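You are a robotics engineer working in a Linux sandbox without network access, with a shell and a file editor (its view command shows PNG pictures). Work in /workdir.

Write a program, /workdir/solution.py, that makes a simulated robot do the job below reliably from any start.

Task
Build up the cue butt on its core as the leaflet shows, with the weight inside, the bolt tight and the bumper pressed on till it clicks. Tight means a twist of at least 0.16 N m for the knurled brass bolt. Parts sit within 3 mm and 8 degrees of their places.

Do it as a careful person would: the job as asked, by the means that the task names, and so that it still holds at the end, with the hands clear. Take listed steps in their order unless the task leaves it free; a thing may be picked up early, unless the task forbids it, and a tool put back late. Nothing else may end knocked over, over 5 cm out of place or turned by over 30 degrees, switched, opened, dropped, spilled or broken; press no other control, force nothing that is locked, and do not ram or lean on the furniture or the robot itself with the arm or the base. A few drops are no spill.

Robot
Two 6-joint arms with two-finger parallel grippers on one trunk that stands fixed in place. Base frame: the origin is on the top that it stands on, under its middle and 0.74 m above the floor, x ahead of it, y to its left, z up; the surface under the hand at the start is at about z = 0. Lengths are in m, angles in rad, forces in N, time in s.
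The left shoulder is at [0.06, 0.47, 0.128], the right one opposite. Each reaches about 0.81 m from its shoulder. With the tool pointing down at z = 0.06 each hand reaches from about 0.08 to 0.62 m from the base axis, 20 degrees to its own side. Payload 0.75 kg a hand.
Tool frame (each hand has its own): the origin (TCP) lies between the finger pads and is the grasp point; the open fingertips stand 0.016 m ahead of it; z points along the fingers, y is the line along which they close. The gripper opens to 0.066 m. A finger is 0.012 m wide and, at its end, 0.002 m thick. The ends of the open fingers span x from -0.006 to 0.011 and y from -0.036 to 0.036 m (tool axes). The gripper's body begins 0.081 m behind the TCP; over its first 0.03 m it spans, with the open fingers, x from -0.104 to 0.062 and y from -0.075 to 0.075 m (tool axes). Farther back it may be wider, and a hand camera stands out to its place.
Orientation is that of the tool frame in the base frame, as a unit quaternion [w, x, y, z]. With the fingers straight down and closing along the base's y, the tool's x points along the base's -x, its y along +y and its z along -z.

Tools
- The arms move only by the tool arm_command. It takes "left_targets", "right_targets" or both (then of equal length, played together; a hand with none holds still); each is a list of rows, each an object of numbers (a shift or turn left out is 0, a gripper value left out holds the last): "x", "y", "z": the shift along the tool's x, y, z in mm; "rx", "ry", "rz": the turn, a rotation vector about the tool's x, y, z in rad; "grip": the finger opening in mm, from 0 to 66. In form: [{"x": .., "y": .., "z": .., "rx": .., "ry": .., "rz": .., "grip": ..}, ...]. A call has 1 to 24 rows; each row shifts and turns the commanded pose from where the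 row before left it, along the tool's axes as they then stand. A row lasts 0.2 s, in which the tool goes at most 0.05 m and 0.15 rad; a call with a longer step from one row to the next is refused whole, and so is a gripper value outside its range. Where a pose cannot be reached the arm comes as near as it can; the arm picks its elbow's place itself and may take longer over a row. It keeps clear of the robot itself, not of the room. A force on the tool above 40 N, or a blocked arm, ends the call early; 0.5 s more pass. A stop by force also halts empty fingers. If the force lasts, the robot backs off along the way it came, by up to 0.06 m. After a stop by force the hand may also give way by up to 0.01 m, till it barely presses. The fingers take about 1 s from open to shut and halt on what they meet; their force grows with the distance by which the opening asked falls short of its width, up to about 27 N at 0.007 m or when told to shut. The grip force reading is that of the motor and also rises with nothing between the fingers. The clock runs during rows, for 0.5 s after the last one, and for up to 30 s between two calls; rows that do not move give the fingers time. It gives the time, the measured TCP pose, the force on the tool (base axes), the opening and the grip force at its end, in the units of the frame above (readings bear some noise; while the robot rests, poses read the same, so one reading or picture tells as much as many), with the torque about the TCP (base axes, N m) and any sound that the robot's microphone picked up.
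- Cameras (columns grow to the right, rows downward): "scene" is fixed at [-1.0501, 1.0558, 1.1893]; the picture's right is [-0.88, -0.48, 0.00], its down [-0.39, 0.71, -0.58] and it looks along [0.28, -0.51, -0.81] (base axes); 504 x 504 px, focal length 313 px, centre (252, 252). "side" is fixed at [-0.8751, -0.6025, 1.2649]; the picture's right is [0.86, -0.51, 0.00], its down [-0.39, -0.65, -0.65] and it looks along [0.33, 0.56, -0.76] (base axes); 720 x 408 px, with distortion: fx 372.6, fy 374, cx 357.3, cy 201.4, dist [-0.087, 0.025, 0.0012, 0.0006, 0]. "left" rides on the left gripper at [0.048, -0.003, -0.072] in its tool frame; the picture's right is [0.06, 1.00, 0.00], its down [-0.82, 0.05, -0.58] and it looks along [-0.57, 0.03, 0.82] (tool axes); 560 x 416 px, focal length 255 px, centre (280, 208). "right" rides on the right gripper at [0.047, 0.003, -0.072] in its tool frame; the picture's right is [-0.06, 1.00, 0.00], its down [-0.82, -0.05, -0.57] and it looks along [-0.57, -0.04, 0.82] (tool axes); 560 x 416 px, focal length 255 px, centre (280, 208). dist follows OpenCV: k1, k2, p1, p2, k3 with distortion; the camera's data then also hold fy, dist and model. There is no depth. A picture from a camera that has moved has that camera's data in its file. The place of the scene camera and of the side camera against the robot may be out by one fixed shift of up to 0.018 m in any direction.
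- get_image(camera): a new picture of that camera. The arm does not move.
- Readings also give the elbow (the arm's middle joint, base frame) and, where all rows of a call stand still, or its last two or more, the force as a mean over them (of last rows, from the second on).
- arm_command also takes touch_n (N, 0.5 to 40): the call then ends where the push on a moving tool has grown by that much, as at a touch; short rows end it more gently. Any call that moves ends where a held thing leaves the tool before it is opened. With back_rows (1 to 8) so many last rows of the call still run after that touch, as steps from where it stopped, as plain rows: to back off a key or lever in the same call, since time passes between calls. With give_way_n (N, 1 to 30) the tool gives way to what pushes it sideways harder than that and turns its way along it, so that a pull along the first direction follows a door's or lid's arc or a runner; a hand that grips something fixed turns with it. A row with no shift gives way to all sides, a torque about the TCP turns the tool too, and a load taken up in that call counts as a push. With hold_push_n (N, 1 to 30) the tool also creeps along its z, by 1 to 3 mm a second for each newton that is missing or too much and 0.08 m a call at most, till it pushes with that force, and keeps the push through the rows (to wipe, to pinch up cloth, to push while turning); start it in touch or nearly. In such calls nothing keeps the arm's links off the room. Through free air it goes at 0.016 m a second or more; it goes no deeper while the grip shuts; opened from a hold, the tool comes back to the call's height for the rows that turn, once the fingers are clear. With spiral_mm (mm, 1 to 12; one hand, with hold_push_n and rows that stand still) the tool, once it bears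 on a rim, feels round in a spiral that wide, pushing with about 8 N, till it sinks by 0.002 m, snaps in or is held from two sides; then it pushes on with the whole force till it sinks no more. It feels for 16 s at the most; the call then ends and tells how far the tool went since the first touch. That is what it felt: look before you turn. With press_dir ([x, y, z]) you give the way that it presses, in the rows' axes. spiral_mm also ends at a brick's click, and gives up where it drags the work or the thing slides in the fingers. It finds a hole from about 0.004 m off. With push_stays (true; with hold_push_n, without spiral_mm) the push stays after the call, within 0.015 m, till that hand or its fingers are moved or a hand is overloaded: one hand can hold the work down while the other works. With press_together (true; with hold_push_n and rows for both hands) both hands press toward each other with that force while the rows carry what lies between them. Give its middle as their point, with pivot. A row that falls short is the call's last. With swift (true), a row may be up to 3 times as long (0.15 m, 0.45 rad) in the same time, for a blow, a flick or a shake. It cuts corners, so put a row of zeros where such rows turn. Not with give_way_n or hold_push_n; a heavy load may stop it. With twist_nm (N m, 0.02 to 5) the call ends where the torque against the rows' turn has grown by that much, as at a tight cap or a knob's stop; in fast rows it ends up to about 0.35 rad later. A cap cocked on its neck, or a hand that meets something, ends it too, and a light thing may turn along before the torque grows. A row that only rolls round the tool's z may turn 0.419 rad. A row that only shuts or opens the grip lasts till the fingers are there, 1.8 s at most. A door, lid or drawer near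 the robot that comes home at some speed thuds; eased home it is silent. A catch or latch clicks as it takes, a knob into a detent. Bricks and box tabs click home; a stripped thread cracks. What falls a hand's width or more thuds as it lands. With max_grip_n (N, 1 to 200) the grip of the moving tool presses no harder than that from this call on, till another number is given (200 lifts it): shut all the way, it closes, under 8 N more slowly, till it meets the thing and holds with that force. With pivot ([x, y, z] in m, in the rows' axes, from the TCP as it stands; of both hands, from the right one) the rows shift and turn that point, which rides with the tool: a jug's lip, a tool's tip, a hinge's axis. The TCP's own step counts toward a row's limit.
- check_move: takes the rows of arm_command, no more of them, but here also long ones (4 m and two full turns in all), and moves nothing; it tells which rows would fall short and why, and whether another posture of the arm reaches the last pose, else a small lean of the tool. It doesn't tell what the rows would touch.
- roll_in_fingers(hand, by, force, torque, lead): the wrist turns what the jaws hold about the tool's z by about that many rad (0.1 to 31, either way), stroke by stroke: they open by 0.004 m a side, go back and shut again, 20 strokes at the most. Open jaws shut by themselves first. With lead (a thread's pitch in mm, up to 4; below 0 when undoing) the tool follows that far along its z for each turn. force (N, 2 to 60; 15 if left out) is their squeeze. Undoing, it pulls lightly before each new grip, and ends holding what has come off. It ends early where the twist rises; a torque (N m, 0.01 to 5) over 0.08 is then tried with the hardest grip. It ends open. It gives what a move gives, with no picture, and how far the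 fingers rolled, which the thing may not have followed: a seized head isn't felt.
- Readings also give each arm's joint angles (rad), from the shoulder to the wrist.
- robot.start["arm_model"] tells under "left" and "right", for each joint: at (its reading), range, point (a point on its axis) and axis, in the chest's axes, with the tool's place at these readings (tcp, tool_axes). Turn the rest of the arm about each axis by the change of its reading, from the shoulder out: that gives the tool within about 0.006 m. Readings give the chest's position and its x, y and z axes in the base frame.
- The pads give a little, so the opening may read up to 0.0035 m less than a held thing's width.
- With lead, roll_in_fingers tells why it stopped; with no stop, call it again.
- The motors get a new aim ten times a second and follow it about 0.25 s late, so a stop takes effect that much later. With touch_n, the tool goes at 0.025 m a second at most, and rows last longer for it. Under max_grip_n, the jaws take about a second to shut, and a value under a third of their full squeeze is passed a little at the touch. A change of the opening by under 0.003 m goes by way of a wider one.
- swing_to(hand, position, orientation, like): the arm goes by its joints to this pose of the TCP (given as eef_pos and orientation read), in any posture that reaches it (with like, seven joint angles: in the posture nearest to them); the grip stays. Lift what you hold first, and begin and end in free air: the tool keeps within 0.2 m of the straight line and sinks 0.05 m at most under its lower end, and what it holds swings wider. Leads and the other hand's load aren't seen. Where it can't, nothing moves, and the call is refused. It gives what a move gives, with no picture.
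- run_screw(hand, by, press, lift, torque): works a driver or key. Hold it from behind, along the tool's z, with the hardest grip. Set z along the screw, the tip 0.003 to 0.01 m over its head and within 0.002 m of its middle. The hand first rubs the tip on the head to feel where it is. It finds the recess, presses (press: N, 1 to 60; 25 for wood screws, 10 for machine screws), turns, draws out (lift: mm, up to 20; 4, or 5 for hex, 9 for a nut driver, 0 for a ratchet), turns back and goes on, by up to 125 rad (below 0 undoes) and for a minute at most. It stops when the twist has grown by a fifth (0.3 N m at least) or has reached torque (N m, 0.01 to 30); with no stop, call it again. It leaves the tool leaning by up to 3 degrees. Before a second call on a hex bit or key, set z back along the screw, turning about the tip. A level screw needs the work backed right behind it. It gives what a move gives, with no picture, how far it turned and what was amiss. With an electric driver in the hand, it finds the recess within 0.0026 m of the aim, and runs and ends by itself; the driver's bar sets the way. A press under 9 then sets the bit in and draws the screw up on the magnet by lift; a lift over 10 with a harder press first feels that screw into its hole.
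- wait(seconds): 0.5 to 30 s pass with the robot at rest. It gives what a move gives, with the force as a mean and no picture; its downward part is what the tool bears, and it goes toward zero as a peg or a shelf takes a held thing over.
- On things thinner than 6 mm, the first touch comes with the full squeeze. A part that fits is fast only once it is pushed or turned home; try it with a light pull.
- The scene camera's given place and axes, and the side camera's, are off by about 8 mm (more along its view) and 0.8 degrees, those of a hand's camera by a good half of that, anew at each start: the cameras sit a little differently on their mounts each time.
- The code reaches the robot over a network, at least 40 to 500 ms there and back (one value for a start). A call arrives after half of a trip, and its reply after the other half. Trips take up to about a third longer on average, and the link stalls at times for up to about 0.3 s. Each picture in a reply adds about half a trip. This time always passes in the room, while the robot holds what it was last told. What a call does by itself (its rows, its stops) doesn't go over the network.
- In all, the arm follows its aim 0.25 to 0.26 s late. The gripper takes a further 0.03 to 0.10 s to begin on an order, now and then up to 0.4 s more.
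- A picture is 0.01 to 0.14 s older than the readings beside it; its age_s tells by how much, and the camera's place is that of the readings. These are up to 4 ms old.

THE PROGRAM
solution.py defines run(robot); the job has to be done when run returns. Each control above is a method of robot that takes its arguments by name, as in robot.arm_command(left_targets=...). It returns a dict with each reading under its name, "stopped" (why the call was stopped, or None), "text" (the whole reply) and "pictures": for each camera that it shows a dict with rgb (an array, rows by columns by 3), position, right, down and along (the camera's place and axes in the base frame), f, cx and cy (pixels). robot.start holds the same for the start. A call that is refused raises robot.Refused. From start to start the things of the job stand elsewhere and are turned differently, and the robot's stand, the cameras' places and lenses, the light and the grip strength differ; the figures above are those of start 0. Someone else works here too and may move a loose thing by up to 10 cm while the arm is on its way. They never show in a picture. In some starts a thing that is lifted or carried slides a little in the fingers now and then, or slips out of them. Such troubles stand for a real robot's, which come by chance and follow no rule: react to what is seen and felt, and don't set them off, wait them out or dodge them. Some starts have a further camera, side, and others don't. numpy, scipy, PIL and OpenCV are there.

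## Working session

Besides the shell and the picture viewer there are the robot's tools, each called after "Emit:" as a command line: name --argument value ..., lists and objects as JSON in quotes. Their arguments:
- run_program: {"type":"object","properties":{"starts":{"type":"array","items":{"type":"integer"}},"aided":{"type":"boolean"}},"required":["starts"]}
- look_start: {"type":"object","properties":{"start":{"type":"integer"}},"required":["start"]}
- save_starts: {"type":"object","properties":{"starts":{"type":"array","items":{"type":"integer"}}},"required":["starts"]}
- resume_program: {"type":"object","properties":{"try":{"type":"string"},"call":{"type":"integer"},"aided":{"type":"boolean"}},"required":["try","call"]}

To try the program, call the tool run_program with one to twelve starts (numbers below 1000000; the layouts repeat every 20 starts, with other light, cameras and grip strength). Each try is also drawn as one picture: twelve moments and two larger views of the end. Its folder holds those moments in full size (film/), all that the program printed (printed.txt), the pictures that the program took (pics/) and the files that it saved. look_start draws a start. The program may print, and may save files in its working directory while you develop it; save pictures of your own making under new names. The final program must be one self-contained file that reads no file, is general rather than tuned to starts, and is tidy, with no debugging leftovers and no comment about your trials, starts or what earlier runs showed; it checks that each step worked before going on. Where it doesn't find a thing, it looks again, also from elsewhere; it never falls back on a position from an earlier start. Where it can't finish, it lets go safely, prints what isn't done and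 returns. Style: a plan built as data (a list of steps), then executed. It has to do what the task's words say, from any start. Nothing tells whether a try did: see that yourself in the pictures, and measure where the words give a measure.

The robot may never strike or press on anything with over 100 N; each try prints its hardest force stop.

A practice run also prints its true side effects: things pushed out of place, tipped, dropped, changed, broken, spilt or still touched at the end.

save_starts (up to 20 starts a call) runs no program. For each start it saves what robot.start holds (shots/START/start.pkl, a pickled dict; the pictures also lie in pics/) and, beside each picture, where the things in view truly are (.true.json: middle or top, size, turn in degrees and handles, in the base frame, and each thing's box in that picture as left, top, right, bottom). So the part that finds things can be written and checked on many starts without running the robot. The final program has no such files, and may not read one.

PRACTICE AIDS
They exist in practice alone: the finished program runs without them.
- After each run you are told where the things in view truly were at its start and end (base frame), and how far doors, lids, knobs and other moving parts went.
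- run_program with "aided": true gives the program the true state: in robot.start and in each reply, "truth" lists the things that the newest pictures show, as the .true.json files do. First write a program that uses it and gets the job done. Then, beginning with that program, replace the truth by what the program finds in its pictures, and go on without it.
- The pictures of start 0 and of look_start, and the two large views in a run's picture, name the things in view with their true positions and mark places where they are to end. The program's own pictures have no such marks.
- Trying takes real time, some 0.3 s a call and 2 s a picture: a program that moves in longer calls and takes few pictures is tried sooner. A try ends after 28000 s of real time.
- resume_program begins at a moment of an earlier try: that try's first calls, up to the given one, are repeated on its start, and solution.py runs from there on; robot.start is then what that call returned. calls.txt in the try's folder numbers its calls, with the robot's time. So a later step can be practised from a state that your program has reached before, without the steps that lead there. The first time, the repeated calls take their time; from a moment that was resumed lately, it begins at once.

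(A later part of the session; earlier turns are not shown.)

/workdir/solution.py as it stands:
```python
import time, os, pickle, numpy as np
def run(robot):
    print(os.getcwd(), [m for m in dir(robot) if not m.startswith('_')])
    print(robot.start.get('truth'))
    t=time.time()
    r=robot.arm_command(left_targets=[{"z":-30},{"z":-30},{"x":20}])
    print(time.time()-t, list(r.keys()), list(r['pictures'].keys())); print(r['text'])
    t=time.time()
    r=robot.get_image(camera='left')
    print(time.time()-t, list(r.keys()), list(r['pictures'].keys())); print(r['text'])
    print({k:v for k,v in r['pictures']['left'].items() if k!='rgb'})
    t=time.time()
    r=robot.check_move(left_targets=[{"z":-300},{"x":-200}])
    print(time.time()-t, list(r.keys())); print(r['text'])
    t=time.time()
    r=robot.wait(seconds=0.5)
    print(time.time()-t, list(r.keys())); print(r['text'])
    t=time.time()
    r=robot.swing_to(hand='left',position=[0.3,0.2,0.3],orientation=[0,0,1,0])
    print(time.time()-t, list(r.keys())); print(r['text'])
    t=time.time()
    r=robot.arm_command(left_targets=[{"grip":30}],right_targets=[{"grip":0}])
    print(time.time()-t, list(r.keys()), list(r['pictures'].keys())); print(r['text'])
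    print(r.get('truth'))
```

```bash
cd /workdir; ls -R runs/003_start2 | head -60; cut -c1-600 runs/003_start2/printed.txt | head -150; cat runs/003_start2/calls.txt
```

```text
runs/003_start2:
calls.txt
film
film.png
pics
printed.txt
solution.py

runs/003_start2/film:
00_0s.png
01_0s.png
02_0s.png
03_5s.png
04_5s.png
05_5s.png
06_5s.png
07_5s.png
08_5s.png
09_5s.png
10_5s.png
11_5s.png

runs/003_start2/pics:
000_left.json
000_left.png
000_right.json
000_right.png
000_scene.json
000_scene.png
000_side.json
000_side.png
002_left.json
002_left.png
/workdir/runs/003_start2 ['Refused', 'start']
[{'name': 'butt core holder', 'centre': [0.303, 0.04, 0.092], 'size': [0.124, 0.124, 0.165], 'yaw': -90.0, 'tilt': 0, 'foot_top_z': [0.009, 0.174]}, {'name': 'black ring', 'centre': [0.268, 0.155, 0.02], 'size': [0.03, 0.03, 0.005], 'yaw': -90.0, 'tilt': 0, 'foot_top_z': [0.017, 0.022]}, {'name': 'checked ring', 'centre': [0.268, 0.218, 0.021], 'size': [0.03, 0.03, 0.008], 'yaw': -90.0, 'tilt': 0, 'foot_top_z': [0.017, 0.025]}, {'name': 'black ring', 'centre': [0.333, 0.155, 0.02], 'size': [0.03, 0.03, 0.005], 'yaw': -90.0, 'tilt': 0, 'foot_top_z': [0.017, 0.022]}, {'name': 'brown burl sleeve'
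1.227982521057129 ['stopped', 'text', 'time_s', 'left_eef_pos', 'left_orientation', 'left_ft_force', 'left_torque', 'left_width', 'left_gripper_force', 'left_joint angles', 'left_elbow', 'right_eef_pos', 'right_orientation', 'right_ft_force', 'right_torque', 'right_width', 'right_gripper_force', 'right_joint angles', 'right_elbow', "left joints allow a turn about the tool's z of", 'chest position', 'chest axes', 'truth', 'pictures'] []
time_s: 1.2
left_eef_pos: [0.3029, 0.1486, 0.2898]
left_orientation: [-0.009, 0.005, 1.0, 0.009]
left_ft_force: [7.0, -9.3, 6.6]
left_torque: [0.1, 0.02, -0.08]
left_width: 0.0658
left_gripper_force: 0.1
left_joint angles: [0.922, 0.201, 0.0, 1.101, 0.003, 1.864, 0.911]
left_elbow: [0.1305, 0.3777, 0.4094]
right_eef_pos: [0.3281, -0.1277, 0.2324]
right_orientation: [-0.007, -0.003, 1.0, -0.01]
right_ft_force: [0.6, 0.9, 1.5]
right_torque: [-0.05, 0.08, 0.02]
right_width: 0.0659
right_gripper_force: 0.1
right_joint angles: [0.906, 0.284, 0.0, 1.178, 0.0, 1.703, 0.899]
right_elbow: [0.147, -0.3557, 0.4]
left joints allow a turn about the tool's z of: [3.84, -2.094]
chest position: [-0.0002, -0.0002, 0.128]
chest axes: [[1.0, 0.0, 0.0], [0.0, 1.0, 0.0], [0.0, 0.0, 1.0]]
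1.0829081535339355 ['stopped', 'text', 'taken', 'truth', 'pictures'] ['left']
taken
{'position': array([0.2571, 0.1447, 0.3608]), 'right': array([-0.0494,  0.9986,  0.0181]), 'down': array([0.827 , 0.0307, 0.5614]), 'along': array([ 0.56  ,  0.0428, -0.8274]), 'f': 254.7, 'cx': 280.0, 'cy': 208.0, 'age_s': 0.101}
0.349092960357666 ['stopped', 'text', 'left hand would fall short', 'truth', 'pictures']
left hand would fall short: row 1, 2 (row 1: joint 5 at its end (1 is at the shoulder); short by 0.232 m and 0.0 rad; no clear posture reaches the last pose from here)
0.9859640598297119 ['stopped', 'text', 'time_s', 'left_eef_pos', 'left_orientation', 'left_ft_force', 'left_mean force', 'left_torque', 'left_width', 'left_gripper_force', 'left_joint angles', 'left_elbow', 'right_eef_pos', 'right_orientation', 'right_ft_force', 'right_mean force', 'right_torque', 'right_width', 'right_gripper_force', 'right_joint angles', 'right_elbow', 'chest position', 'chest axes', 'truth', 'pictures']
time_s: 2.5
left_eef_pos: [0.3026, 0.1489, 0.2896]
left_orientation: [-0.009, 0.005, 1.0, 0.009]
left_ft_force: [6.8, -9.4, 6.1]
left_mean force: [7.61, -9.45, 6.25]
left_torque: [0.13, 0.08, -0.14]
left_width: 0.0658
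left_gripper_force: 0.1
left_joint angles: [0.922, 0.201, 0.0, 1.105, 0.003, 1.862, 0.913]
left_elbow: [0.1305, 0.3777, 0.4094]
right_eef_pos: [0.3281, -0.1277, 0.2324]
right_orientation: [-0.007, -0.003, 1.0, -0.01]
right_ft_force: [0.7, 0.3, 0.9]
right_mean force: [0.31, 0.53, 0.79]
right_torque: [-0.05, 0.08, 0.0]
right_width: 0.0659
right_gripper_force: 0.1
right_joint angles: [0.906, 0.284, 0.0, 1.178, 0.0, 1.703, 0.899]
right_elbow: [0.147, -0.3557, 0.4]
chest position: [-0.0002, -0.0002, 0.128]
chest axes: [[1.0, 0.0, 0.0], [0.0, 1.0, 0.0], [0.0, 0.0, 1.0]]
1.066969871520996 ['stopped', 'text', 'time_s', 'left_eef_pos', 'left_orientation', 'left_ft_force', 'left_torque', 'left_width', 'left_gripper_force', 'left_joint angles', 'left_elbow', 'right_eef_pos', 'right_orientation', 'right_ft_force', 'right_torque', 'right_width', 'right_gripper_force', 'right_joint angles', 'right_elbow', 'chest position', 'chest axes', 'truth', 'pictures']
time_s: 3.5
left_eef_pos: [0.3016, 0.196, 0.2913]
left_orientation: [-0.008, -0.002, 1.0, 0.01]
left_ft_force: [5.5, -7.7, 5.7]
left_torque: [0.03, 0.09, 0.09]
left_width: 0.0658
left_gripper_force: 0.0
left_joint angles: [0.848, 0.061, 0.0, 1.285, -0.002, 1.822, 0.85]
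left_elbow: [0.112, 0.412, 0.4224]
right_eef_pos: [0.3281, -0.1277, 0.2324]
right_orientation: [-0.007, -0.003, 1.0, -0.009]
right_ft_force: [-0.3, 1.1, 1.4]
right_torque: [-0.05, 0.09, -0.02]
right_width: 0.0659
right_gripper_force: 0.0
right_joint angles: [0.906, 0.284, 0.0, 1.178, 0.0, 1.703, 0.899]
right_elbow: [0.147, -0.3557, 0.4]
chest position: [-0.0002, -0.0002, 0.128]
chest axes: [[1.0, 0.0, 0.0], [0.0, 1.0, 0.0], [0.0, 0.0, 1.0]]
1.5256152153015137 ['stopped', 'text', 'time_s', 'left_eef_pos', 'left_orientation', 'left_ft_force', 'left_mean force', 'left_torque', 'left_width', 'left_gripper_force', 'left_joint angles', 'left_elbow', 'right_eef_pos', 'right_orientation', 'right_ft_force', 'right_mean force', 'right_torque', 'right_width', 'right_gripper_force', 'right_joint angles', 'right_elbow', "left joints allow a turn about the tool's z of", "right joints allow a turn about the tool's z of", 'chest position', 'chest axes', 'truth', 'pictures'] []
time_s: 5.0
left_eef_pos: [0.3013, 0.1964, 0.2909]
left_orientation: [-0.01, -0.002, 1.0, 0.01]
left_ft_force: [3.9, -5.4, 3.0]
left_mean force: [4.72, -6.61, 3.76]
left_torque: [0.04, -0.06, 0.11]
left_width: 0.03
left_gripper_force: 0.0
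left_joint angles: [0.846, 0.059, 0.0, 1.286, 0.002, 1.82, 0.85]
left_elbow: [0.112, 0.412, 0.4224]
right_eef_pos: [0.3284, -0.1274, 0.2323]
right_orientation: [-0.006, -0.003, 1.0, -0.009]
right_ft_force: [0.6, 0.8, -0.3]
right_mean force: [1.3, 1.66, 1.08]
right_torque: [0.04, -0.14, -0.02]
right_width: 0.0
right_gripper_force: 26.0
right_joint angles: [0.906, 0.284, 0.0, 1.178, 0.0, 1.702, 0.899]
right_elbow: [0.147, -0.3557, 0.4]
left joints allow a turn about the tool's z of: [3.84, -2.094]
right joints allow a turn about the tool's z of: [2.094, -3.84]
chest position: [-0.0002, -0.0002, 0.128]
chest axes: [[1.0, 0.0, 0.0], [0.0, 1.0, 0.0], [0.0, 0.0, 1.0]]
[{'name': 'butt core holder', 'centre': [0.303, 0.04, 0.092], 'size': [0.124, 0.124, 0.165], 'yaw': -90.0, 'tilt': 0, 'foot_top_z': [0.009, 0.174]}, {'name': 'black ring', 'centre': [0.268, 0.155, 0.02], 'size': [0.03, 0.03, 0.005], 'yaw': -90.0, 'tilt': 0, 'foot_top_z': [0.017, 0.022]}, {'name': 'checked ring', 'centre': [0.268, 0.218, 0.021], 'size': [0.03, 0.03, 0.008], 'yaw': -90.0, 'tilt': 0, 'foot_top_z': [0.017, 0.025]}, {'name': 'black ring', 'centre': [0.333, 0.155, 0.02], 'size': [0.03, 0.03, 0.005], 'yaw': -90.0, 'tilt': 0, 'foot_top_z': [0.017, 0.022]}, {'name': 'brown burl sleeve'
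1 1.2 s arm_command
2 1.3 s get_image
3 1.4 s check_move
4 2.5 s wait
5 3.5 s swing_to
6 5.0 s arm_command
```

```bash
cd /workdir; python3 -c "
import cv2,scipy,numpy;print(cv2.__version__,scipy.__version__,numpy.__version__)"; pip list 2>/dev/null | head -30; which gcc cc g++
mkdir -p dev; cat > dev/explib.py <<'E'
import time, pickle, numpy as np
from scipy.spatial.transform import Rotation as Rot
def q2R(q): return Rot.from_quat([q[1],q[2],q[3],q[0]]).as_matrix()
def R2q(R):
    x,y,z,w=Rot.from_matrix(R).as_quat(); return [float(w),float(x),float(y),float(z)]
def rv(v): return Rot.from_rotvec(v).as_matrix()
def lg(R): return Rot.from_matrix(R).as_rotvec()
DOWN=np.diag([-1.,1,-1])
def ori(yaw=0,tilt=0,roll=0): return rv([0,0,yaw])@DOWN@rv([0,tilt,0])@rv([roll,0,0])
class X:
    def __init__(s,robot):
        s.r=robot; s.last=robot.start; s.log=[]
        s.C={h:s.pose(h) for h in ('left','right')}
        s.log.append(dict(kind='start',res={k:v for k,v in robot.start.items() if k!='pictures'}))
    def pose(s,h): return np.array(s.last[h+'_eef_pos']),q2R(s.last[h+'_orientation'])
    def rec(s,kind,res,**k):
        s.log.append(dict(kind=kind,res=res,C={h:(c[0].copy(),c[1].copy()) for h,c in s.C.items()},**k))
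    def rows(s,h,p,R,step=0.03,astep=0.12,n=None):
        p0,R0=s.C[h]; w=lg(R0.T@R); d=np.asarray(p)-p0
        n=n or max(1,int(np.ceil(max(np.linalg.norm(d)/step,np.linalg.norm(w)/astep))))
        out=[]
        for i in range(n):
            t=(R0@rv(w*i/n)).T@d/n*1000
            out.append(dict(x=t[0],y=t[1],z=t[2],rx=w[0]/n,ry=w[1]/n,rz=w[2]/n))
        return [{k:float(v) for k,v in o.items()} for o in out]
    def go(s,h,p,R=None,grip=None,step=0.03,still=0,n=None,tag=None,**k):
        R=s.C[h][1] if R is None else R
        rows=s.rows(h,p,R,step,n=n)+[{'x':0.0}]*still
        if grip is not None: rows[0]=dict(rows[0],grip=grip)
        for i in range(0,len(rows),24):
            s.last=s.r.arm_command(**{h+'_targets':rows[i:i+24]},**k)
        s.C[h]=(np.array(p,float),R); s.rec('go',s.last,hand=h,tag=tag)
        if s.last['stopped']: print('STOP',s.last['stopped'])
        return s.last
    def grip(s,h,g,**k):
        s.last=s.r.arm_command(**{h+'_targets':[{'grip':g}]},**k); s.rec('grip',s.last,hand=h); return s.last
    def wait(s,t):
        s.last=s.r.wait(seconds=t); s.rec('wait',s.last); return s.last
    def pic(s,c,tag=None):
        r=s.r.get_image(camera=c); s.rec('pic',r,cam=c,last=s.last,tag=tag); return r['pictures'][c]
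    def save(s): pickle.dump(s.log,open('log.pkl','wb'))
    def truth(s,name):
        return [o for o in s.last['truth'] if name in o['name']]
E
cat > dev/e1.py <<'E'
def run(robot):
    x=X(robot)
    try:
        x.go('right',[0.25,-0.4,0.3],ori())
        h='left'
        p=np.array([0.25,0.2,0.25])
        x.go(h,p,ori()); x.wait(1); x.wait(2)
        for ax in range(3):
            for sgn,n in ((1,10),(-1,14),(1,8)):
                for i in range(n):
                    p=p+np.eye(3)[ax]*sgn*0.001*1.5
                    x.go(h,p,tag=('step',ax,sgn))
        for yaw,tilt in ((0,0),(-0.8,0),(-0.8,0.4)):
          for px,py in ((0.15,0.25),(0.2,0.15),(0.2,0.0),(0.3,0.15)):
            x.go(h,[px,py,0.25],ori(yaw,tilt),still=2); x.pic(h)
        x.go(h,[0.3,0.06,0.27],ori(0,-0.4),still=2,grip=66); x.pic(h)
        x.go(h,[0.42,0.13,0.22],ori(0,-0.3),still=2); x.pic(h)
        x.go(h,[0.42,0.0,0.22],ori(0,-0.3),still=2); x.pic(h)
        x.go(h,[0.303,0.04,0.23],ori(-0.8,0),still=2); x.pic(h)
        x.go(h,[0.303,0.04,0.21],ori(-0.8,0),still=2); x.pic(h)
        x.grip(h,30); x.pic(h)
        x.grip(h,10); x.pic(h)
        x.grip(h,0); x.pic(h)
        x.grip(h,66)
        x.go('right',[0.3,-0.2,0.25],ori(1.2,-0.6),still=2); x.pic('right')
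    finally:
        x.save()
E
cat dev/explib.py dev/e1.py > solution.py
```

```text
4.12.0 1.16.1 2.3.5which: no gcc in (/usr/local/sbin:/usr/local/bin:/usr/sbin:/usr/bin:/sbin:/bin)
which: no cc in (/usr/local/sbin:/usr/local/bin:/usr/sbin:/usr/bin:/sbin:/bin)
which: no g++ in (/usr/local/sbin:/usr/local/bin:/usr/sbin:/usr/bin:/sbin:/bin)
```

Emit:
run_program --starts '[2]' --aided true

```text
start 2: the program ran to its end; ended at 129 s after 143 calls; force stops 0; side effects: none; picture: runs/004_start2/film.png
truly, at the start (base frame, m): butt core holder middle [0.303, 0.04, 0.092], turned -90.0 degrees; black ring middle [0.268, 0.155, 0.02], turned -90.0 degrees; checked ring middle [0.268, 0.218, 0.021], turned -90.0 degrees; black ring middle [0.333, 0.155, 0.02], turned -90.0 degrees; brown burl sleeve middle [0.338, 0.379, 0.025], turned -156.0 degrees; black ring middle [0.268, -0.075, 0.02], turned -90.0 degrees; checked ring middle [0.268, -0.138, 0.021], turned -90.0 degrees; black ring middle [0.333, -0.075, 0.02], turned -90.0 degrees; red ring middle [0.333, 0.218, 0.02], turned -90.0 degrees; white butt cap middle [0.407, 0.011, 0.019], turned -1.0 degrees; steel balance weight middle [0.421, 0.235, 0.02], turned 113.0 degrees; knurled brass bolt middle [0.391, -0.241, 0.013], turned -85.0 degrees; rubber bumper middle [0.161, 0.07, 0.009], turned 70.0 degrees; blue ring middle [0.288, 0.281, 0.02], turned -90.0 degrees; cue butt board middle [0.318, 0.04, 0.013], turned -90.0 degrees; cue butt leaflet middle [0.604, 0.026, 0.133], turned -84.0 degrees
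truly, at the end (base frame, m): butt core holder middle [0.303, 0.04, 0.092], turned -90.0 degrees; black ring middle [0.268, 0.155, 0.02], turned -90.0 degrees; checked ring middle [0.268, 0.218, 0.021], turned -90.0 degrees; black ring middle [0.333, 0.155, 0.02], turned -90.0 degrees; brown burl sleeve middle [0.338, 0.379, 0.025], turned -156.0 degrees; black ring middle [0.268, -0.075, 0.02], turned -90.0 degrees; checked ring middle [0.268, -0.138, 0.021], turned -90.0 degrees; black ring middle [0.333, -0.075, 0.02], turned -90.0 degrees; red ring middle [0.333, 0.218, 0.02], turned -90.0 degrees; white butt cap middle [0.407, 0.011, 0.019], turned -1.0 degrees; steel balance weight middle [0.421, 0.235, 0.02], turned 113.0 degrees; rubber bumper middle [0.161, 0.07, 0.009], turned 70.0 degrees; cue butt board middle [0.318, 0.04, 0.013], turned -90.0 degrees; blue ring middle [0.288, 0.281, 0.02], turned -90.0 degrees; cue butt leaflet middle [0.604, 0.026, 0.133], turned -84.0 degrees
```

```bash
cd /workdir; cat > tools/a1.py <<'E'
import pickle,numpy as np,sys,cv2
np.set_printoptions(precision=2,suppress=True,linewidth=200)
sys.path.insert(0,'dev'); from explib import *
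L=pickle.load(open('runs/004_start2/log.pkl','rb'))
ims=[]
for e in L[1:]:
    r=e['res']
    if e['kind']=='pic':
        ims.append(r['pictures'][e['cam']]['rgb'][::-1,::-1]); continue
    p=np.array(r['left_eef_pos']); R=q2R(r['left_orientation']); c=e['C']['left']
    print(e['kind'],e.get('tag'),r['time_s'],c[0]*1000,(p-c[0])*1000,np.degrees(lg(R@c[1].T)),r['left_ft_force'],r['left_joint angles'])
while len(ims)%3: ims.append(ims[-1]*0)
rows=[np.hstack(ims[i:i+3]) for i in range(0,len(ims),3)]
cv2.imwrite('v/a.png',np.vstack(rows[:4])[:,:,::-1]); cv2.imwrite('v/b.png',np.vstack(rows[4:])[:,:,::-1])
E
python3 tools/a1.py | cut -c1-190 | awk 'NR<40 || (NR>68)'
```

```text
go None 2.6 [318.9 151.5 232.9] [-0.1 -0.6  0. ] [-0.23  0.    0.  ] [2.2, -3.8, 2.8] [0.888, 0.19, 0.0, 1.311, 0.003, 1.66, 0.881]
go None 3.8 [250. 200. 250.] [ 2.8 -2.1  0.1] [ 0.    0.   -0.34] [4.8, -6.1, 3.2] [0.955, -0.084, 0.0, 1.597, 0.002, 1.63, 0.948]
wait None 5.4 [250. 200. 250.] [ 1.7 -0.8 -0.8] [ 0.11  0.11 -0.23] [5.8, -6.0, 3.4] [0.955, -0.087, 0.0, 1.602, 0.002, 1.63, 0.949]
wait None 8.0 [250. 200. 250.] [ 1.5 -0.6 -0.9] [ 0.23  0.11 -0.23] [5.0, -5.3, 3.4] [0.955, -0.089, 0.0, 1.604, 0.002, 1.63, 0.949]
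go ('step', 0, 1) 8.7 [251.5 200.  250. ] [-0.1 -0.6 -1. ] [ 0.23  0.11 -0.23] [3.9, -5.7, 3.0] [0.955, -0.089, 0.0, 1.604, 0.002, 1.63, 0.949]
go ('step', 0, 1) 9.5 [253. 200. 250.] [-1.6 -0.5 -1. ] [ 0.23  0.11 -0.23] [1.6, -3.1, 1.7] [0.955, -0.089, 0.0, 1.604, 0.002, 1.63, 0.949]
go ('step', 0, 1) 10.3 [254.5 200.  250. ] [-2.   0.3 -0.8] [ 0.23  0.11 -0.11] [-1.0, 0.5, 0.1] [0.951, -0.089, 0.0, 1.604, 0.0, 1.63, 0.949]
go ('step', 0, 1) 11.1 [256. 200. 250.] [-2.3  0.9 -0.9] [ 0.23  0.11 -0.11] [-0.3, -1.1, -1.6] [0.948, -0.089, 0.0, 1.604, 0.0, 1.63, 0.946]
go ('step', 0, 1) 11.9 [257.5 200.  250. ] [-3.1  1.4 -1. ] [ 0.23  0.11 -0.11] [-1.8, 2.4, -1.2] [0.944, -0.089, 0.0, 1.604, 0.0, 1.63, 0.942]
go ('step', 0, 1) 12.7 [259. 200. 250.] [-3.8  2.2 -0.7] [ 0.11  0.11 -0.11] [-4.6, 5.4, -4.4] [0.941, -0.089, 0.0, 1.604, 0.0, 1.63, 0.939]
go ('step', 0, 1) 13.5 [260.5 200.  250. ] [-2.9  2.2 -0.7] [ 0.11  0.11 -0.11] [-5.3, 6.2, -5.8] [0.935, -0.086, 0.0, 1.6, 0.0, 1.63, 0.932]
go ('step', 0, 1) 14.3 [262. 200. 250.] [-3.2  1.6 -0.7] [ 0.11  0.11 -0.11] [-5.6, 6.0, -5.1] [0.934, -0.082, 0.0, 1.595, 0.0, 1.63, 0.93]
go ('step', 0, 1) 15.1 [263.5 200.  250. ] [-3.2  1.1 -0.7] [ 0.11  0.11 -0.11] [-5.9, 4.8, -4.9] [0.93, -0.077, 0.0, 1.59, 0.0, 1.63, 0.927]
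go ('step', 0, 1) 15.8 [265. 200. 250.] [-3.8  1.4 -0.8] [ 0.11  0.11 -0.11] [-5.8, 6.0, -5.9] [0.927, -0.077, 0.0, 1.59, 0.0, 1.63, 0.925]
go ('step', 0, -1) 16.6 [263.5 200.  250. ] [-2.2  1.3 -0.6] [ 0.    0.   -0.11] [-4.0, 4.6, -3.8] [0.927, -0.077, 0.0, 1.588, 0.0, 1.63, 0.925]
go ('step', 0, -1) 17.4 [262. 200. 250.] [-0.7  1.3 -0.6] [ 0.    0.   -0.11] [-1.1, 2.0, -1.0] [0.927, -0.077, 0.0, 1.588, 0.0, 1.63, 0.925]
go ('step', 0, -1) 18.2 [260.5 200.  250. ] [ 0.4  0.9 -0.5] [ 0.    0.   -0.23] [1.0, -0.8, 0.1] [0.929, -0.077, 0.0, 1.588, 0.0, 1.63, 0.925]
go ('step', 0, -1) 19.0 [259. 200. 250.] [ 1.4  0.4 -0.3] [ 0.    0.   -0.34] [2.1, -0.3, -0.1] [0.932, -0.077, 0.0, 1.588, 0.0, 1.63, 0.927]
go ('step', 0, -1) 19.8 [257.5 200.  250. ] [ 1.6 -0.4 -0.4] [ 0.    0.   -0.34] [3.8, -2.9, 1.7] [0.937, -0.077, 0.0, 1.588, 0.0, 1.632, 0.93]
go ('step', 0, -1) 20.6 [256. 200. 250.] [ 2.3 -0.9 -0.5] [ 0.    0.   -0.23] [5.1, -6.2, 3.1] [0.939, -0.077, 0.0, 1.588, 0.0, 1.632, 0.934]
go ('step', 0, -1) 21.4 [254.5 200.  250. ] [ 1.7 -1.2 -1. ] [ 0.23  0.11 -0.23] [5.9, -6.1, 4.2] [0.944, -0.079, 0.0, 1.592, 0.0, 1.632, 0.939]
go ('step', 0, -1) 22.1 [253. 200. 250.] [ 1.9 -0.2 -1.6] [ 0.23  0.23 -0.23] [6.2, -5.9, 3.7] [0.946, -0.082, 0.0, 1.599, 0.0, 1.63, 0.941]
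go ('step', 0, -1) 22.9 [251.5 200.  250. ] [ 1.8 -1.  -1.2] [ 0.23  0.11 -0.23] [6.5, -6.4, 3.4] [0.951, -0.084, 0.0, 1.599, 0.0, 1.63, 0.946]
go ('step', 0, -1) 23.7 [250. 200. 250.] [ 2.1  0.  -1.6] [ 0.23  0.23 -0.23] [5.6, -6.5, 3.1] [0.953, -0.089, 0.0, 1.606, 0.0, 1.63, 0.948]
go ('step', 0, -1) 24.5 [248.5 200.  250. ] [ 2.5 -0.4 -1. ] [ 0.23  0.11 -0.23] [5.7, -6.6, 3.3] [0.955, -0.091, 0.0, 1.606, 0.0, 1.63, 0.951]
go ('step', 0, -1) 25.3 [247. 200. 250.] [ 2.2 -0.7 -1.3] [ 0.23  0.11 -0.34] [5.1, -6.4, 3.3] [0.96, -0.093, 0.0, 1.609, 0.0, 1.63, 0.955]
go ('step', 0, -1) 26.1 [245.5 200.  250. ] [ 1.3 -0.3 -1.5] [ 0.23  0.11 -0.34] [5.5, -6.2, 4.0] [0.967, -0.098, 0.0, 1.614, 0.0, 1.63, 0.96]
go ('step', 0, -1) 26.9 [244. 200. 250.] [ 2.2 -0.7 -1. ] [ 0.23  0.11 -0.34] [5.0, -6.6, 2.5] [0.969, -0.098, 0.0, 1.614, 0.0, 1.628, 0.963]
go ('step', 0, 1) 27.6 [245.5 200.  250. ] [ 0.6 -0.6 -1. ] [ 0.23  0.11 -0.34] [3.7, -5.2, 2.8] [0.969, -0.099, 0.0, 1.614, 0.0, 1.628, 0.963]
go ('step', 0, 1) 28.4 [247. 200. 250.] [-0.9 -0.6 -1.1] [ 0.23  0.11 -0.34] [1.2, -2.8, 1.5] [0.969, -0.099, 0.0, 1.616, 0.0, 1.628, 0.963]
go ('step', 0, 1) 29.2 [248.5 200.  250. ] [-2.3 -0.5 -1.1] [ 0.23  0.11 -0.34] [0.6, -1.9, -2.0] [0.969, -0.099, 0.0, 1.616, 0.0, 1.628, 0.963]
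go ('step', 0, 1) 30.0 [250. 200. 250.] [-2.7  0.5 -0.9] [ 0.23  0.11 -0.23] [-2.2, 1.1, -3.0] [0.963, -0.099, 0.0, 1.616, 0.0, 1.63, 0.96]
go ('step', 0, 1) 30.9 [251.5 200.  250. ] [-3.1  1.2 -0.7] [ 0.23  0.11 -0.11] [-4.6, 3.9, -4.3] [0.96, -0.099, 0.0, 1.614, 0.0, 1.63, 0.956]
go ('step', 0, 1) 31.7 [253. 200. 250.] [-3.5  2.  -0.9] [ 0.23  0.11 -0.11] [-3.3, 5.4, -3.7] [0.956, -0.099, 0.0, 1.614, 0.0, 1.63, 0.953]
go ('step', 0, 1) 32.4 [254.5 200.  250. ] [-3.6  1.7 -0.7] [ 0.23  0.11 -0.11] [-5.2, 5.9, -5.3] [0.953, -0.098, 0.0, 1.613, 0.0, 1.63, 0.951]
go ('step', 0, 1) 33.2 [256. 200. 250.] [-3.6  2.  -0.7] [ 0.11  0.11 -0.11] [-4.9, 5.8, -4.8] [0.948, -0.094, 0.0, 1.609, 0.0, 1.63, 0.946]
go ('step', 1, 1) 34.0 [256.  201.5 250. ] [-3.2  0.6 -0.5] [ 0.11  0.11 -0.11] [-3.0, 2.6, -3.2] [0.946, -0.094, 0.0, 1.607, 0.0, 1.63, 0.944]
go ('step', 1, 1) 34.8 [256. 203. 250.] [-2.  -0.1 -0.4] [ 0.11  0.   -0.11] [-0.9, 0.9, -1.0] [0.942, -0.094, 0.0, 1.607, 0.0, 1.63, 0.941]
go ('step', 1, 1) 35.6 [256.  204.5 250. ] [-0.7 -1.  -0.4] [ 0.11  0.   -0.11] [1.1, -3.8, 1.1] [0.939, -0.094, 0.0, 1.607, 0.0, 1.63, 0.935]
go ('step', 2, 1) 59.4 [256.  206.  251.5] [-0.3 -1.8 -3. ] [ 0.34  0.23 -0.23] [4.1, -5.4, 0.1] [0.937, -0.093, 0.0, 1.609, 0.0, 1.632, 0.934]
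go ('step', 2, 1) 60.2 [256. 206. 253.] [-1.  -0.7 -4.1] [ 0.57  0.34 -0.11] [-0.8, -0.7, -3.1] [0.937, -0.093, 0.0, 1.609, 0.0, 1.637, 0.934]
go ('step', 2, 1) 61.0 [256.  206.  254.5] [-1.5 -0.  -5.5] [ 0.69  0.46 -0.11] [-0.7, -0.1, -4.6] [0.935, -0.093, 0.0, 1.609, 0.0, 1.642, 0.934]
go ('step', 2, 1) 61.8 [256. 206. 256.] [-1.9  0.1 -5.5] [ 0.69  0.46 -0.11] [-1.4, 1.8, -5.1] [0.935, -0.093, 0.0, 1.604, 0.0, 1.646, 0.934]
go ('step', 2, 1) 62.6 [256.  206.  257.5] [-1.7 -0.  -5.6] [ 0.69  0.46 -0.11] [-0.8, 1.2, -5.7] [0.935, -0.093, 0.0, 1.599, 0.0, 1.651, 0.934]
go ('step', 2, 1) 63.3 [256. 206. 259.] [-1.6 -0.  -5. ] [ 0.69  0.46 -0.11] [-1.7, 0.7, -5.6] [0.935, -0.093, 0.0, 1.592, 0.0, 1.656, 0.934]
go ('step', 2, 1) 64.1 [256.  206.  260.5] [-1.7  0.2 -5.5] [ 0.69  0.46 -0.11] [-2.7, 1.2, -5.5] [0.935, -0.094, 0.0, 1.59, 0.0, 1.66, 0.932]
go ('step', 2, 1) 64.9 [256. 206. 262.] [-1.9  0.5 -4.5] [ 0.69  0.34 -0.11] [-0.8, 0.4, -5.6] [0.935, -0.094, 0.0, 1.581, 0.0, 1.669, 0.932]
go ('step', 2, 1) 65.7 [256.  206.  263.5] [-1.9  0.4 -5.2] [ 0.57  0.34 -0.11] [-0.9, 0.6, -5.5] [0.935, -0.094, 0.0, 1.578, 0.0, 1.67, 0.932]
go ('step', 2, 1) 66.5 [256. 206. 265.] [-1.7  0.4 -4.7] [ 0.57  0.34 -0.11] [-2.2, 1.6, -5.6] [0.935, -0.094, 0.0, 1.573, 0.0, 1.677, 0.932]
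go ('step', 2, -1) 67.3 [256.  206.  263.5] [-1.4 -0.  -3. ] [ 0.46  0.34 -0.11] [0.6, -1.3, -1.3] [0.935, -0.094, 0.0, 1.571, 0.0, 1.676, 0.932]
go ('step', 2, -1) 68.1 [256. 206. 262.] [-1.3 -0.2 -1.4] [ 0.34  0.23 -0.11] [1.3, -2.2, 0.4] [0.935, -0.094, 0.0, 1.571, 0.0, 1.672, 0.932]
go ('step', 2, -1) 68.9 [256.  206.  260.5] [-0.4 -1.3  0. ] [ 0.11  0.   -0.11] [3.2, -4.1, 3.5] [0.935, -0.094, 0.0, 1.571, 0.0, 1.667, 0.932]
go ('step', 2, -1) 69.6 [256. 206. 259.] [-0.5 -1.5  1. ] [ 0.    0.   -0.11] [3.4, -6.1, 3.5] [0.935, -0.094, 0.0, 1.574, 0.0, 1.663, 0.932]
go ('step', 2, -1) 70.4 [256.  206.  257.5] [-0.3 -1.6  0.7] [ 0.    0.   -0.11] [3.8, -5.6, 3.4] [0.935, -0.094, 0.0, 1.58, 0.0, 1.656, 0.932]
go ('step', 2, -1) 71.2 [256. 206. 256.] [-0.3 -1.2 -0.2] [ 0.11  0.   -0.11] [4.4, -7.2, 4.1] [0.935, -0.094, 0.0, 1.588, 0.0, 1.651, 0.932]
go ('step', 2, -1) 72.0 [256.  206.  254.5] [ 0.  -1.6  0.5] [ 0.   -0.11 -0.11] [3.0, -5.9, 4.5] [0.935, -0.094, 0.0, 1.59, 0.0, 1.646, 0.932]
go ('step', 2, -1) 72.8 [256. 206. 253.] [-0.2 -1.4 -0.4] [ 0.11  0.   -0.11] [3.8, -6.8, 4.0] [0.935, -0.094, 0.0, 1.599, 0.0, 1.639, 0.932]
go ('step', 2, -1) 73.6 [256.  206.  251.5] [ 0.  -1.6 -0.1] [ 0.11  0.   -0.11] [4.1, -6.6, 3.7] [0.935, -0.094, 0.0, 1.602, 0.0, 1.635, 0.932]
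go ('step', 2, -1) 74.4 [256. 206. 250.] [-0.2 -1.3 -0.4] [ 0.11  0.11 -0.11] [3.8, -5.6, 4.7] [0.935, -0.096, 0.0, 1.609, 0.0, 1.63, 0.932]
go ('step', 2, -1) 75.1 [256.  206.  248.5] [ 0.  -1.6  0.1] [ 0.11  0.   -0.11] [4.5, -6.4, 4.4] [0.935, -0.096, 0.0, 1.613, 0.0, 1.625, 0.932]
go ('step', 2, -1) 75.9 [256. 206. 247.] [ 0.1 -1.8  0.7] [ 0.    0.   -0.11] [3.8, -6.2, 4.4] [0.935, -0.096, 0.0, 1.616, 0.0, 1.621, 0.932]
go ('step', 2, -1) 76.7 [256.  206.  245.5] [ 0.  -1.6  0.6] [ 0.11  0.   -0.11] [3.5, -6.2, 4.1] [0.935, -0.096, 0.0, 1.621, 0.0, 1.618, 0.932]
go ('step', 2, -1) 77.5 [256. 206. 244.] [-0.3 -1.  -1. ] [ 0.23  0.11 -0.11] [5.1, -7.4, 3.4] [0.935, -0.096, 0.0, 1.632, 0.0, 1.609, 0.932]
go ('step', 2, 1) 78.3 [256.  206.  245.5] [-0.7 -0.5 -2.6] [ 0.34  0.23 -0.11] [0.9, -2.3, -0.1] [0.935, -0.096, 0.0, 1.634, 0.0, 1.611, 0.932]
go ('step', 2, 1) 79.1 [256. 206. 247.] [-1.3  0.2 -3.9] [ 0.57  0.46 -0.11] [0.5, -2.2, -2.2] [0.935, -0.096, 0.0, 1.634, 0.0, 1.618, 0.932]
go ('step', 2, 1) 79.9 [256.  206.  248.5] [-1.5  0.8 -4.8] [ 0.69  0.46 -0.11] [-1.8, 1.8, -4.8] [0.935, -0.096, 0.0, 1.63, 0.0, 1.621, 0.932]
go ('step', 2, 1) 80.6 [256. 206. 250.] [-1.6  1.1 -5.9] [ 0.69  0.46 -0.11] [-1.0, 0.3, -5.3] [0.935, -0.096, 0.0, 1.63, 0.0, 1.625, 0.932]
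go ('step', 2, 1) 81.4 [256.  206.  251.5] [-1.7  0.9 -5.4] [ 0.69  0.46 -0.11] [-1.5, 0.0, -5.1] [0.935, -0.096, 0.0, 1.621, 0.0, 1.632, 0.932]
go ('step', 2, 1) 82.2 [256. 206. 253.] [-1.8  1.2 -5.2] [ 0.69  0.46 -0.11] [-1.2, 0.5, -5.0] [0.935, -0.098, 0.0, 1.618, 0.0, 1.637, 0.932]
go ('step', 2, 1) 83.0 [256.  206.  254.5] [-1.9  1.3 -5.2] [ 0.69  0.46 -0.11] [-0.5, 1.3, -5.0] [0.934, -0.098, 0.0, 1.613, 0.0, 1.642, 0.932]
go ('step', 2, 1) 83.8 [256. 206. 256.] [-1.5  1.  -4.1] [ 0.46  0.46 -0.11] [-1.9, 2.1, -4.7] [0.934, -0.098, 0.0, 1.604, 0.0, 1.646, 0.932]
go None 85.6 [150. 250. 250.] [ 0.9 -1.   0.9] [-0.23 -0.34 -0.11] [3.7, -4.9, 3.8] [1.183, -0.398, 0.0, 1.892, -0.003, 1.642, 1.182]
go None 87.5 [200. 150. 250.] [-3.   2.8 -0.5] [ 0.23 -0.23  0.11] [-4.1, 7.5, -4.3] [1.166, -0.044, 0.0, 1.55, -0.003, 1.637, 1.166]
go None 89.6 [200.   0. 250.] [0.2 1.5 0. ] [ 0.34 -0.23 -0.23] [-4.2, 15.6, -8.2] [1.283, 0.543, 0.0, 0.703, -0.005, 1.901, 1.276]
go None 92.0 [300. 150. 250.] [ 0.6 -2.9 -3.7] [0.46 0.34 0.23] [6.0, -9.2, 4.2] [0.93, 0.159, 0.0, 1.307, -0.002, 1.686, 0.935]
go None 94.5 [150. 250. 250.] [ 0.4 -0.4  0.2] [-0.28 -0.38  0.55] [1.6, -3.5, 1.4] [1.183, -0.4, 0.0, 1.897, -0.003, 1.639, 0.391]
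go None 96.5 [200. 150. 250.] [-3.2  2.3 -1.1] [ 0.17 -0.19  0.04] [-3.6, 7.9, -4.6] [1.166, -0.042, 0.0, 1.552, -0.003, 1.634, 0.367]
go None 98.5 [200.   0. 250.] [1.6 0.5 0.4] [ 0.27 -0.24 -0.17] [-3.8, 12.2, -5.9] [1.279, 0.552, 0.0, 0.688, -0.005, 1.909, 0.475]
go None 101.1 [300. 150. 250.] [-0.3 -2.5 -4. ] [0.45 0.18 0.15] [5.8, -8.4, 4.0] [0.932, 0.155, 0.0, 1.312, -0.002, 1.684, 0.134]
go None 103.6 [150. 250. 250.] [ 2.7 -1.1  0.2] [-0.3  -0.64  0.08] [5.0, -6.2, 2.3] [1.087, -0.157, 0.0, 1.724, 0.112, 1.95, 0.311]
go None 105.5 [200. 150. 250.] [1.2 2.2 0.1] [-0.05 -0.62  0.05] [-4.4, 10.0, -5.7] [1.093, 0.215, 0.0, 1.271, 0.119, 2.035, 0.326]
go None 106.9 [200.   0. 250.] [ 0.3 72.3 -1. ] [-0.11 -0.47  0.08] [-2.9, 7.8, -4.3] [1.169, 0.527, 0.0, 0.785, 0.166, 2.192, 0.442]
go None 109.4 [300. 150. 250.] [ 0.3 68.9 -4.1] [-0.17  0.19  0.24] [8.1, -9.5, 3.9] [0.803, 0.229, 0.0, 1.264, 0.009, 2.047, 0.007]
go None 112.5 [300.  60. 270.] [ 0.2 70.  -4. ] [-0.14 -0.04  0.09] [2.9, -6.4, 2.5] [1.126, 0.059, 0.0, 1.424, -0.361, 1.482, 1.127]
go None 114.6 [420. 130. 220.] [-3.7 72.9 -1.7] [-0.33  0.17  0.65] [-7.4, 6.1, -3.8] [0.73, 0.136, 0.0, 1.459, -0.199, 1.325, 0.768]
go None 116.7 [420.   0. 220.] [-2. 73.  0.] [-0.23  0.05 -0.03] [-8.9, 11.9, -6.0] [0.923, 0.524, 0.0, 0.871, -0.234, 1.562, 0.904]
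go None 119.4 [303.  40. 230.] [ 2.6 69.6 -5.4] [ 0.06 -0.15  0.4 ] [7.2, -9.4, 3.7] [0.974, 0.269, 0.0, 1.227, -0.003, 1.648, 0.182]
go None 120.6 [303.  40. 210.] [ 1.7 70.  -5. ] [ 0.17 -0.19  0.4 ] [6.5, -9.0, 3.5] [0.976, 0.264, 0.0, 1.299, -0.003, 1.581, 0.182]
grip None 122.0 [303.  40. 210.] [ 1.3 70.8 -5.2] [ 0.36 -0.03  0.3 ] [4.9, -7.4, 0.4] [0.976, 0.262, 0.0, 1.3, -0.003, 1.585, 0.18]
grip None 123.1 [303.  40. 210.] [ 1.5 70.5 -5.6] [ 0.21 -0.09  0.19] [7.3, -9.5, 2.9] [0.976, 0.262, 0.0, 1.302, -0.003, 1.581, 0.18]
grip None 124.2 [303.  40. 210.] [ 1.7 70.5 -5.7] [ 0.17 -0.19  0.19] [7.6, -10.8, 3.1] [0.976, 0.262, 0.0, 1.304, -0.003, 1.578, 0.18]
grip None 125.9 [303.  40. 210.] [ 0.9 71.6 -5.6] [ 0.36 -0.03  0.3 ] [4.7, -6.2, 1.7] [0.976, 0.262, 0.0, 1.304, -0.003, 1.583, 0.18]
go None 129.2 [303.  40. 210.] [ 0.7 71.7 -5.4] [ 0.36 -0.03  0.3 ] [3.8, -4.8, 0.4] [0.976, 0.26, 0.0, 1.306, -0.003, 1.583, 0.18]
```

View /workdir/v/b.png

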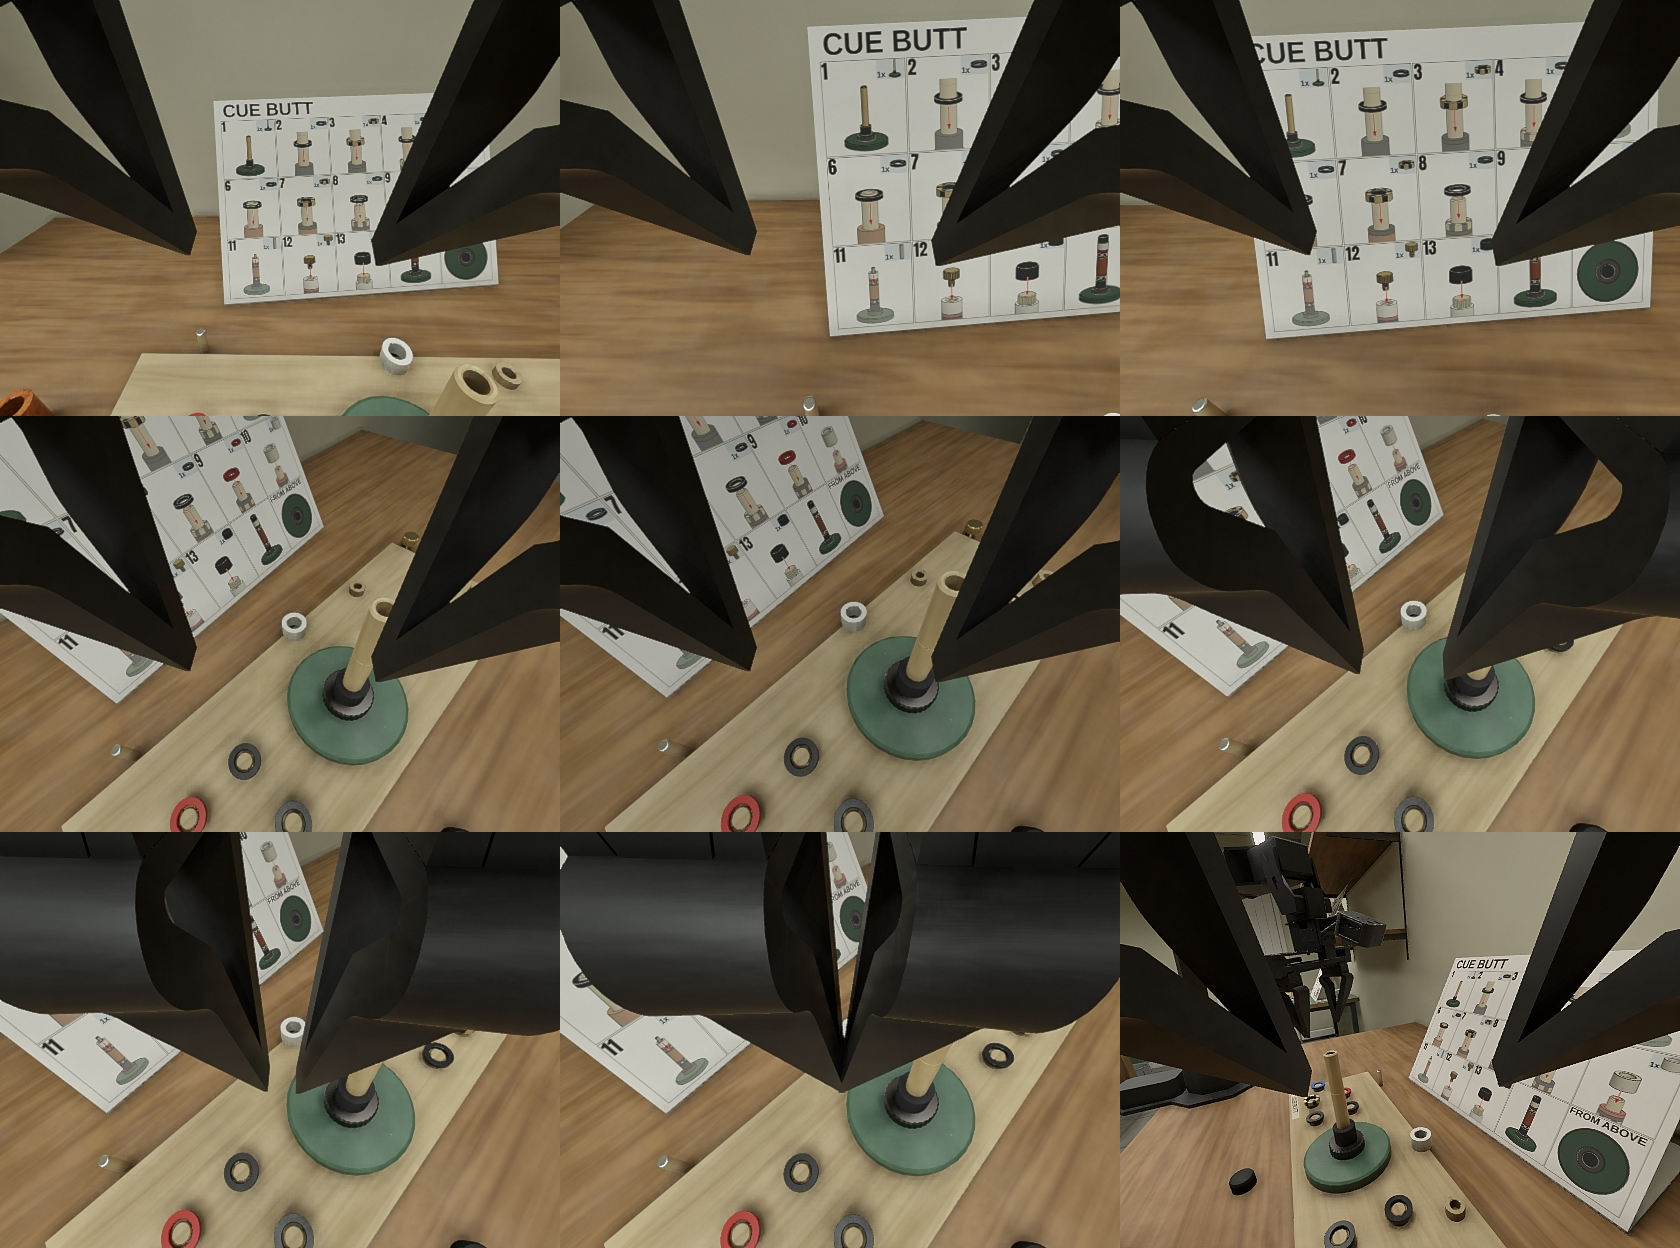

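```bash
cd /workdir; cat >> dev/explib.py <<'E'
LIM=np.array([[-3.05,3.05],[-1.815,1.22],[0.035,3.1],[-3.05,3.05],[-1.83,2.199],[-3.05,3.05]])
def ik(h,p,R):
    sh=np.array([0.06,0.47 if h=='left' else -0.47,0.128]); w=np.asarray(p)-0.2*R[:,2]-sh
    q0=np.arctan2(w[1],w[0]); r=np.hypot(w[0],w[1]); d=np.hypot(r,w[2]); L1=np.hypot(.3,.06); L2=.3
    c=(d*d-L1*L1-L2*L2)/(2*L1*L2)
    if abs(c)>1: return None
    e=np.arccos(c); a=np.arctan2(r,w[2])-np.arctan2(L2*np.sin(e),L1+L2*c); off=np.arctan2(.06,.3)
    M=(rv([0,0,q0])@rv([0,a+e,0])).T@R
    q=np.array([q0,a-off,e+off,np.arctan2(M[1,2],M[0,2]),np.arccos(M[2,2]),np.arctan2(M[2,1],-M[2,0])])
    return q
def ok(h,p,R):
    q=ik(h,p,R); return q is not None and (q>LIM[:,0]+.03).all() and (q<LIM[:,1]-.03).all()
E
cat > dev/e2.py <<'E'
def run(robot):
    x=X(robot)
    T={}
    for o in robot.start['truth']: T.setdefault(o['name'].split()[-1] if 'ring' not in o['name'] else o['name'].split()[0],[]).append(np.array(o['centre']))
    def look(h,p,R,tag):
        if not ok(h,p,R): print('not ok',tag,ik(h,p,R)); return
        x.go(h,p,R,still=2); x.pic(h,tag)
    def visit(h,p,R,tag,hs=(0.06,0.025)):
        up=np.array([p[0],p[1],0.24])
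        x.go(h,[*x.C[h][0][:2],0.24]); x.go(h,up,R)
        for d in hs: look(h,p-R[:,2]*d,R,tag)
        x.go(h,up,R)
    try:
        x.go('right',[0.25,-0.4,0.3],ori())
        h='left'
        c=T['holder'][0]*[1,1,0]+[0,0,0.174]
        for yaw,tilt in ((-0.8,0),(-1.4,0),(0,0),(-1.0,-0.5),(-1.0,-0.9)):
            R=ori(yaw,tilt)
            for d in (0.06,0.03): look(h,c-R[:,2]*d+[0,0,0.01],R,'core')
        visit(h,T['sleeve'][0]+[0,0,.025],ori(-0.3),'sleeve')
        visit(h,T['weight'][0]+[0,0,.02],ori(-0.3),'weight')
        visit(h,T['red'][0],ori(0),'red',(0.08,0.035))
        visit(h,T['checked'][0],ori(0,-0.6),'checked',(0.08,0.04))
        visit(h,T['bumper'][0]+[0,0,.01],ori(0),'bumper',(0.08,0.035))
        x.go(h,[0.25,0.4,0.3],ori())
        h='right'
        visit(h,T['bolt'][0]+[0,0,.013],ori(0.3),'bolt',(0.06,0.03))
        visit(h,T['bolt'][0]+[0,0,.013],ori(0.6,-0.8),'bolt',(0.06,0.035))
        visit(h,T['cap'][0]+[0,0,.01],ori(1.57),'cap',(0.12,0.04))
        visit(h,T['black'][2],ori(0),'black',(0.08,0.035))
        for yaw,tilt in ((0.8,0),(1.4,0),(0,0)):
            R=ori(yaw,tilt)
            for d in (0.06,0.03): look(h,c-R[:,2]*d+[0,0,0.01],R,'core')
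        for py in (-0.15,-0.3):
          for px in (0.15,0.3):
            for yaw in (0,1.57):
              look(h,[px,py,0.25],ori(yaw,0),'board')
    finally:
        x.save()
E
cat dev/explib.py dev/e2.py > solution.py
cat > tools/sheet.py <<'E'
import pickle,numpy as np,sys,cv2
run=sys.argv[1]; idx=eval(sys.argv[2]); crop=eval(sys.argv[3]) if len(sys.argv)>3 else None; sc=float(sys.argv[4]) if len(sys.argv)>4 else 1; nc=int(sys.argv[5]) if len(sys.argv)>5 else 3
L=[e for e in pickle.load(open(f'{run}/log.pkl','rb')) if e['kind']=='pic']
ims=[]
for i in idx:
    if i>=len(L): break
    e=L[i]; im=e['res']['pictures'][e['cam']]['rgb']
    if e['cam'] in('left','right'): im=im[::-1,::-1]
    if crop: im=im[crop[1]:crop[3],crop[0]:crop[2]]
    im=cv2.resize(im,None,fx=sc,fy=sc,interpolation=cv2.INTER_CUBIC); cv2.putText(im,f"{i} {e['tag']}",(3,15),0,.5,(255,255,0),1); ims.append(im)
while len(ims)%nc: ims.append(ims[-1]*0)
cv2.imwrite('v/a.png',np.vstack([np.hstack(ims[i:i+nc]) for i in range(0,len(ims),nc)])[:,:,::-1]); print(len(L))
E
```

```text
(no output)
```

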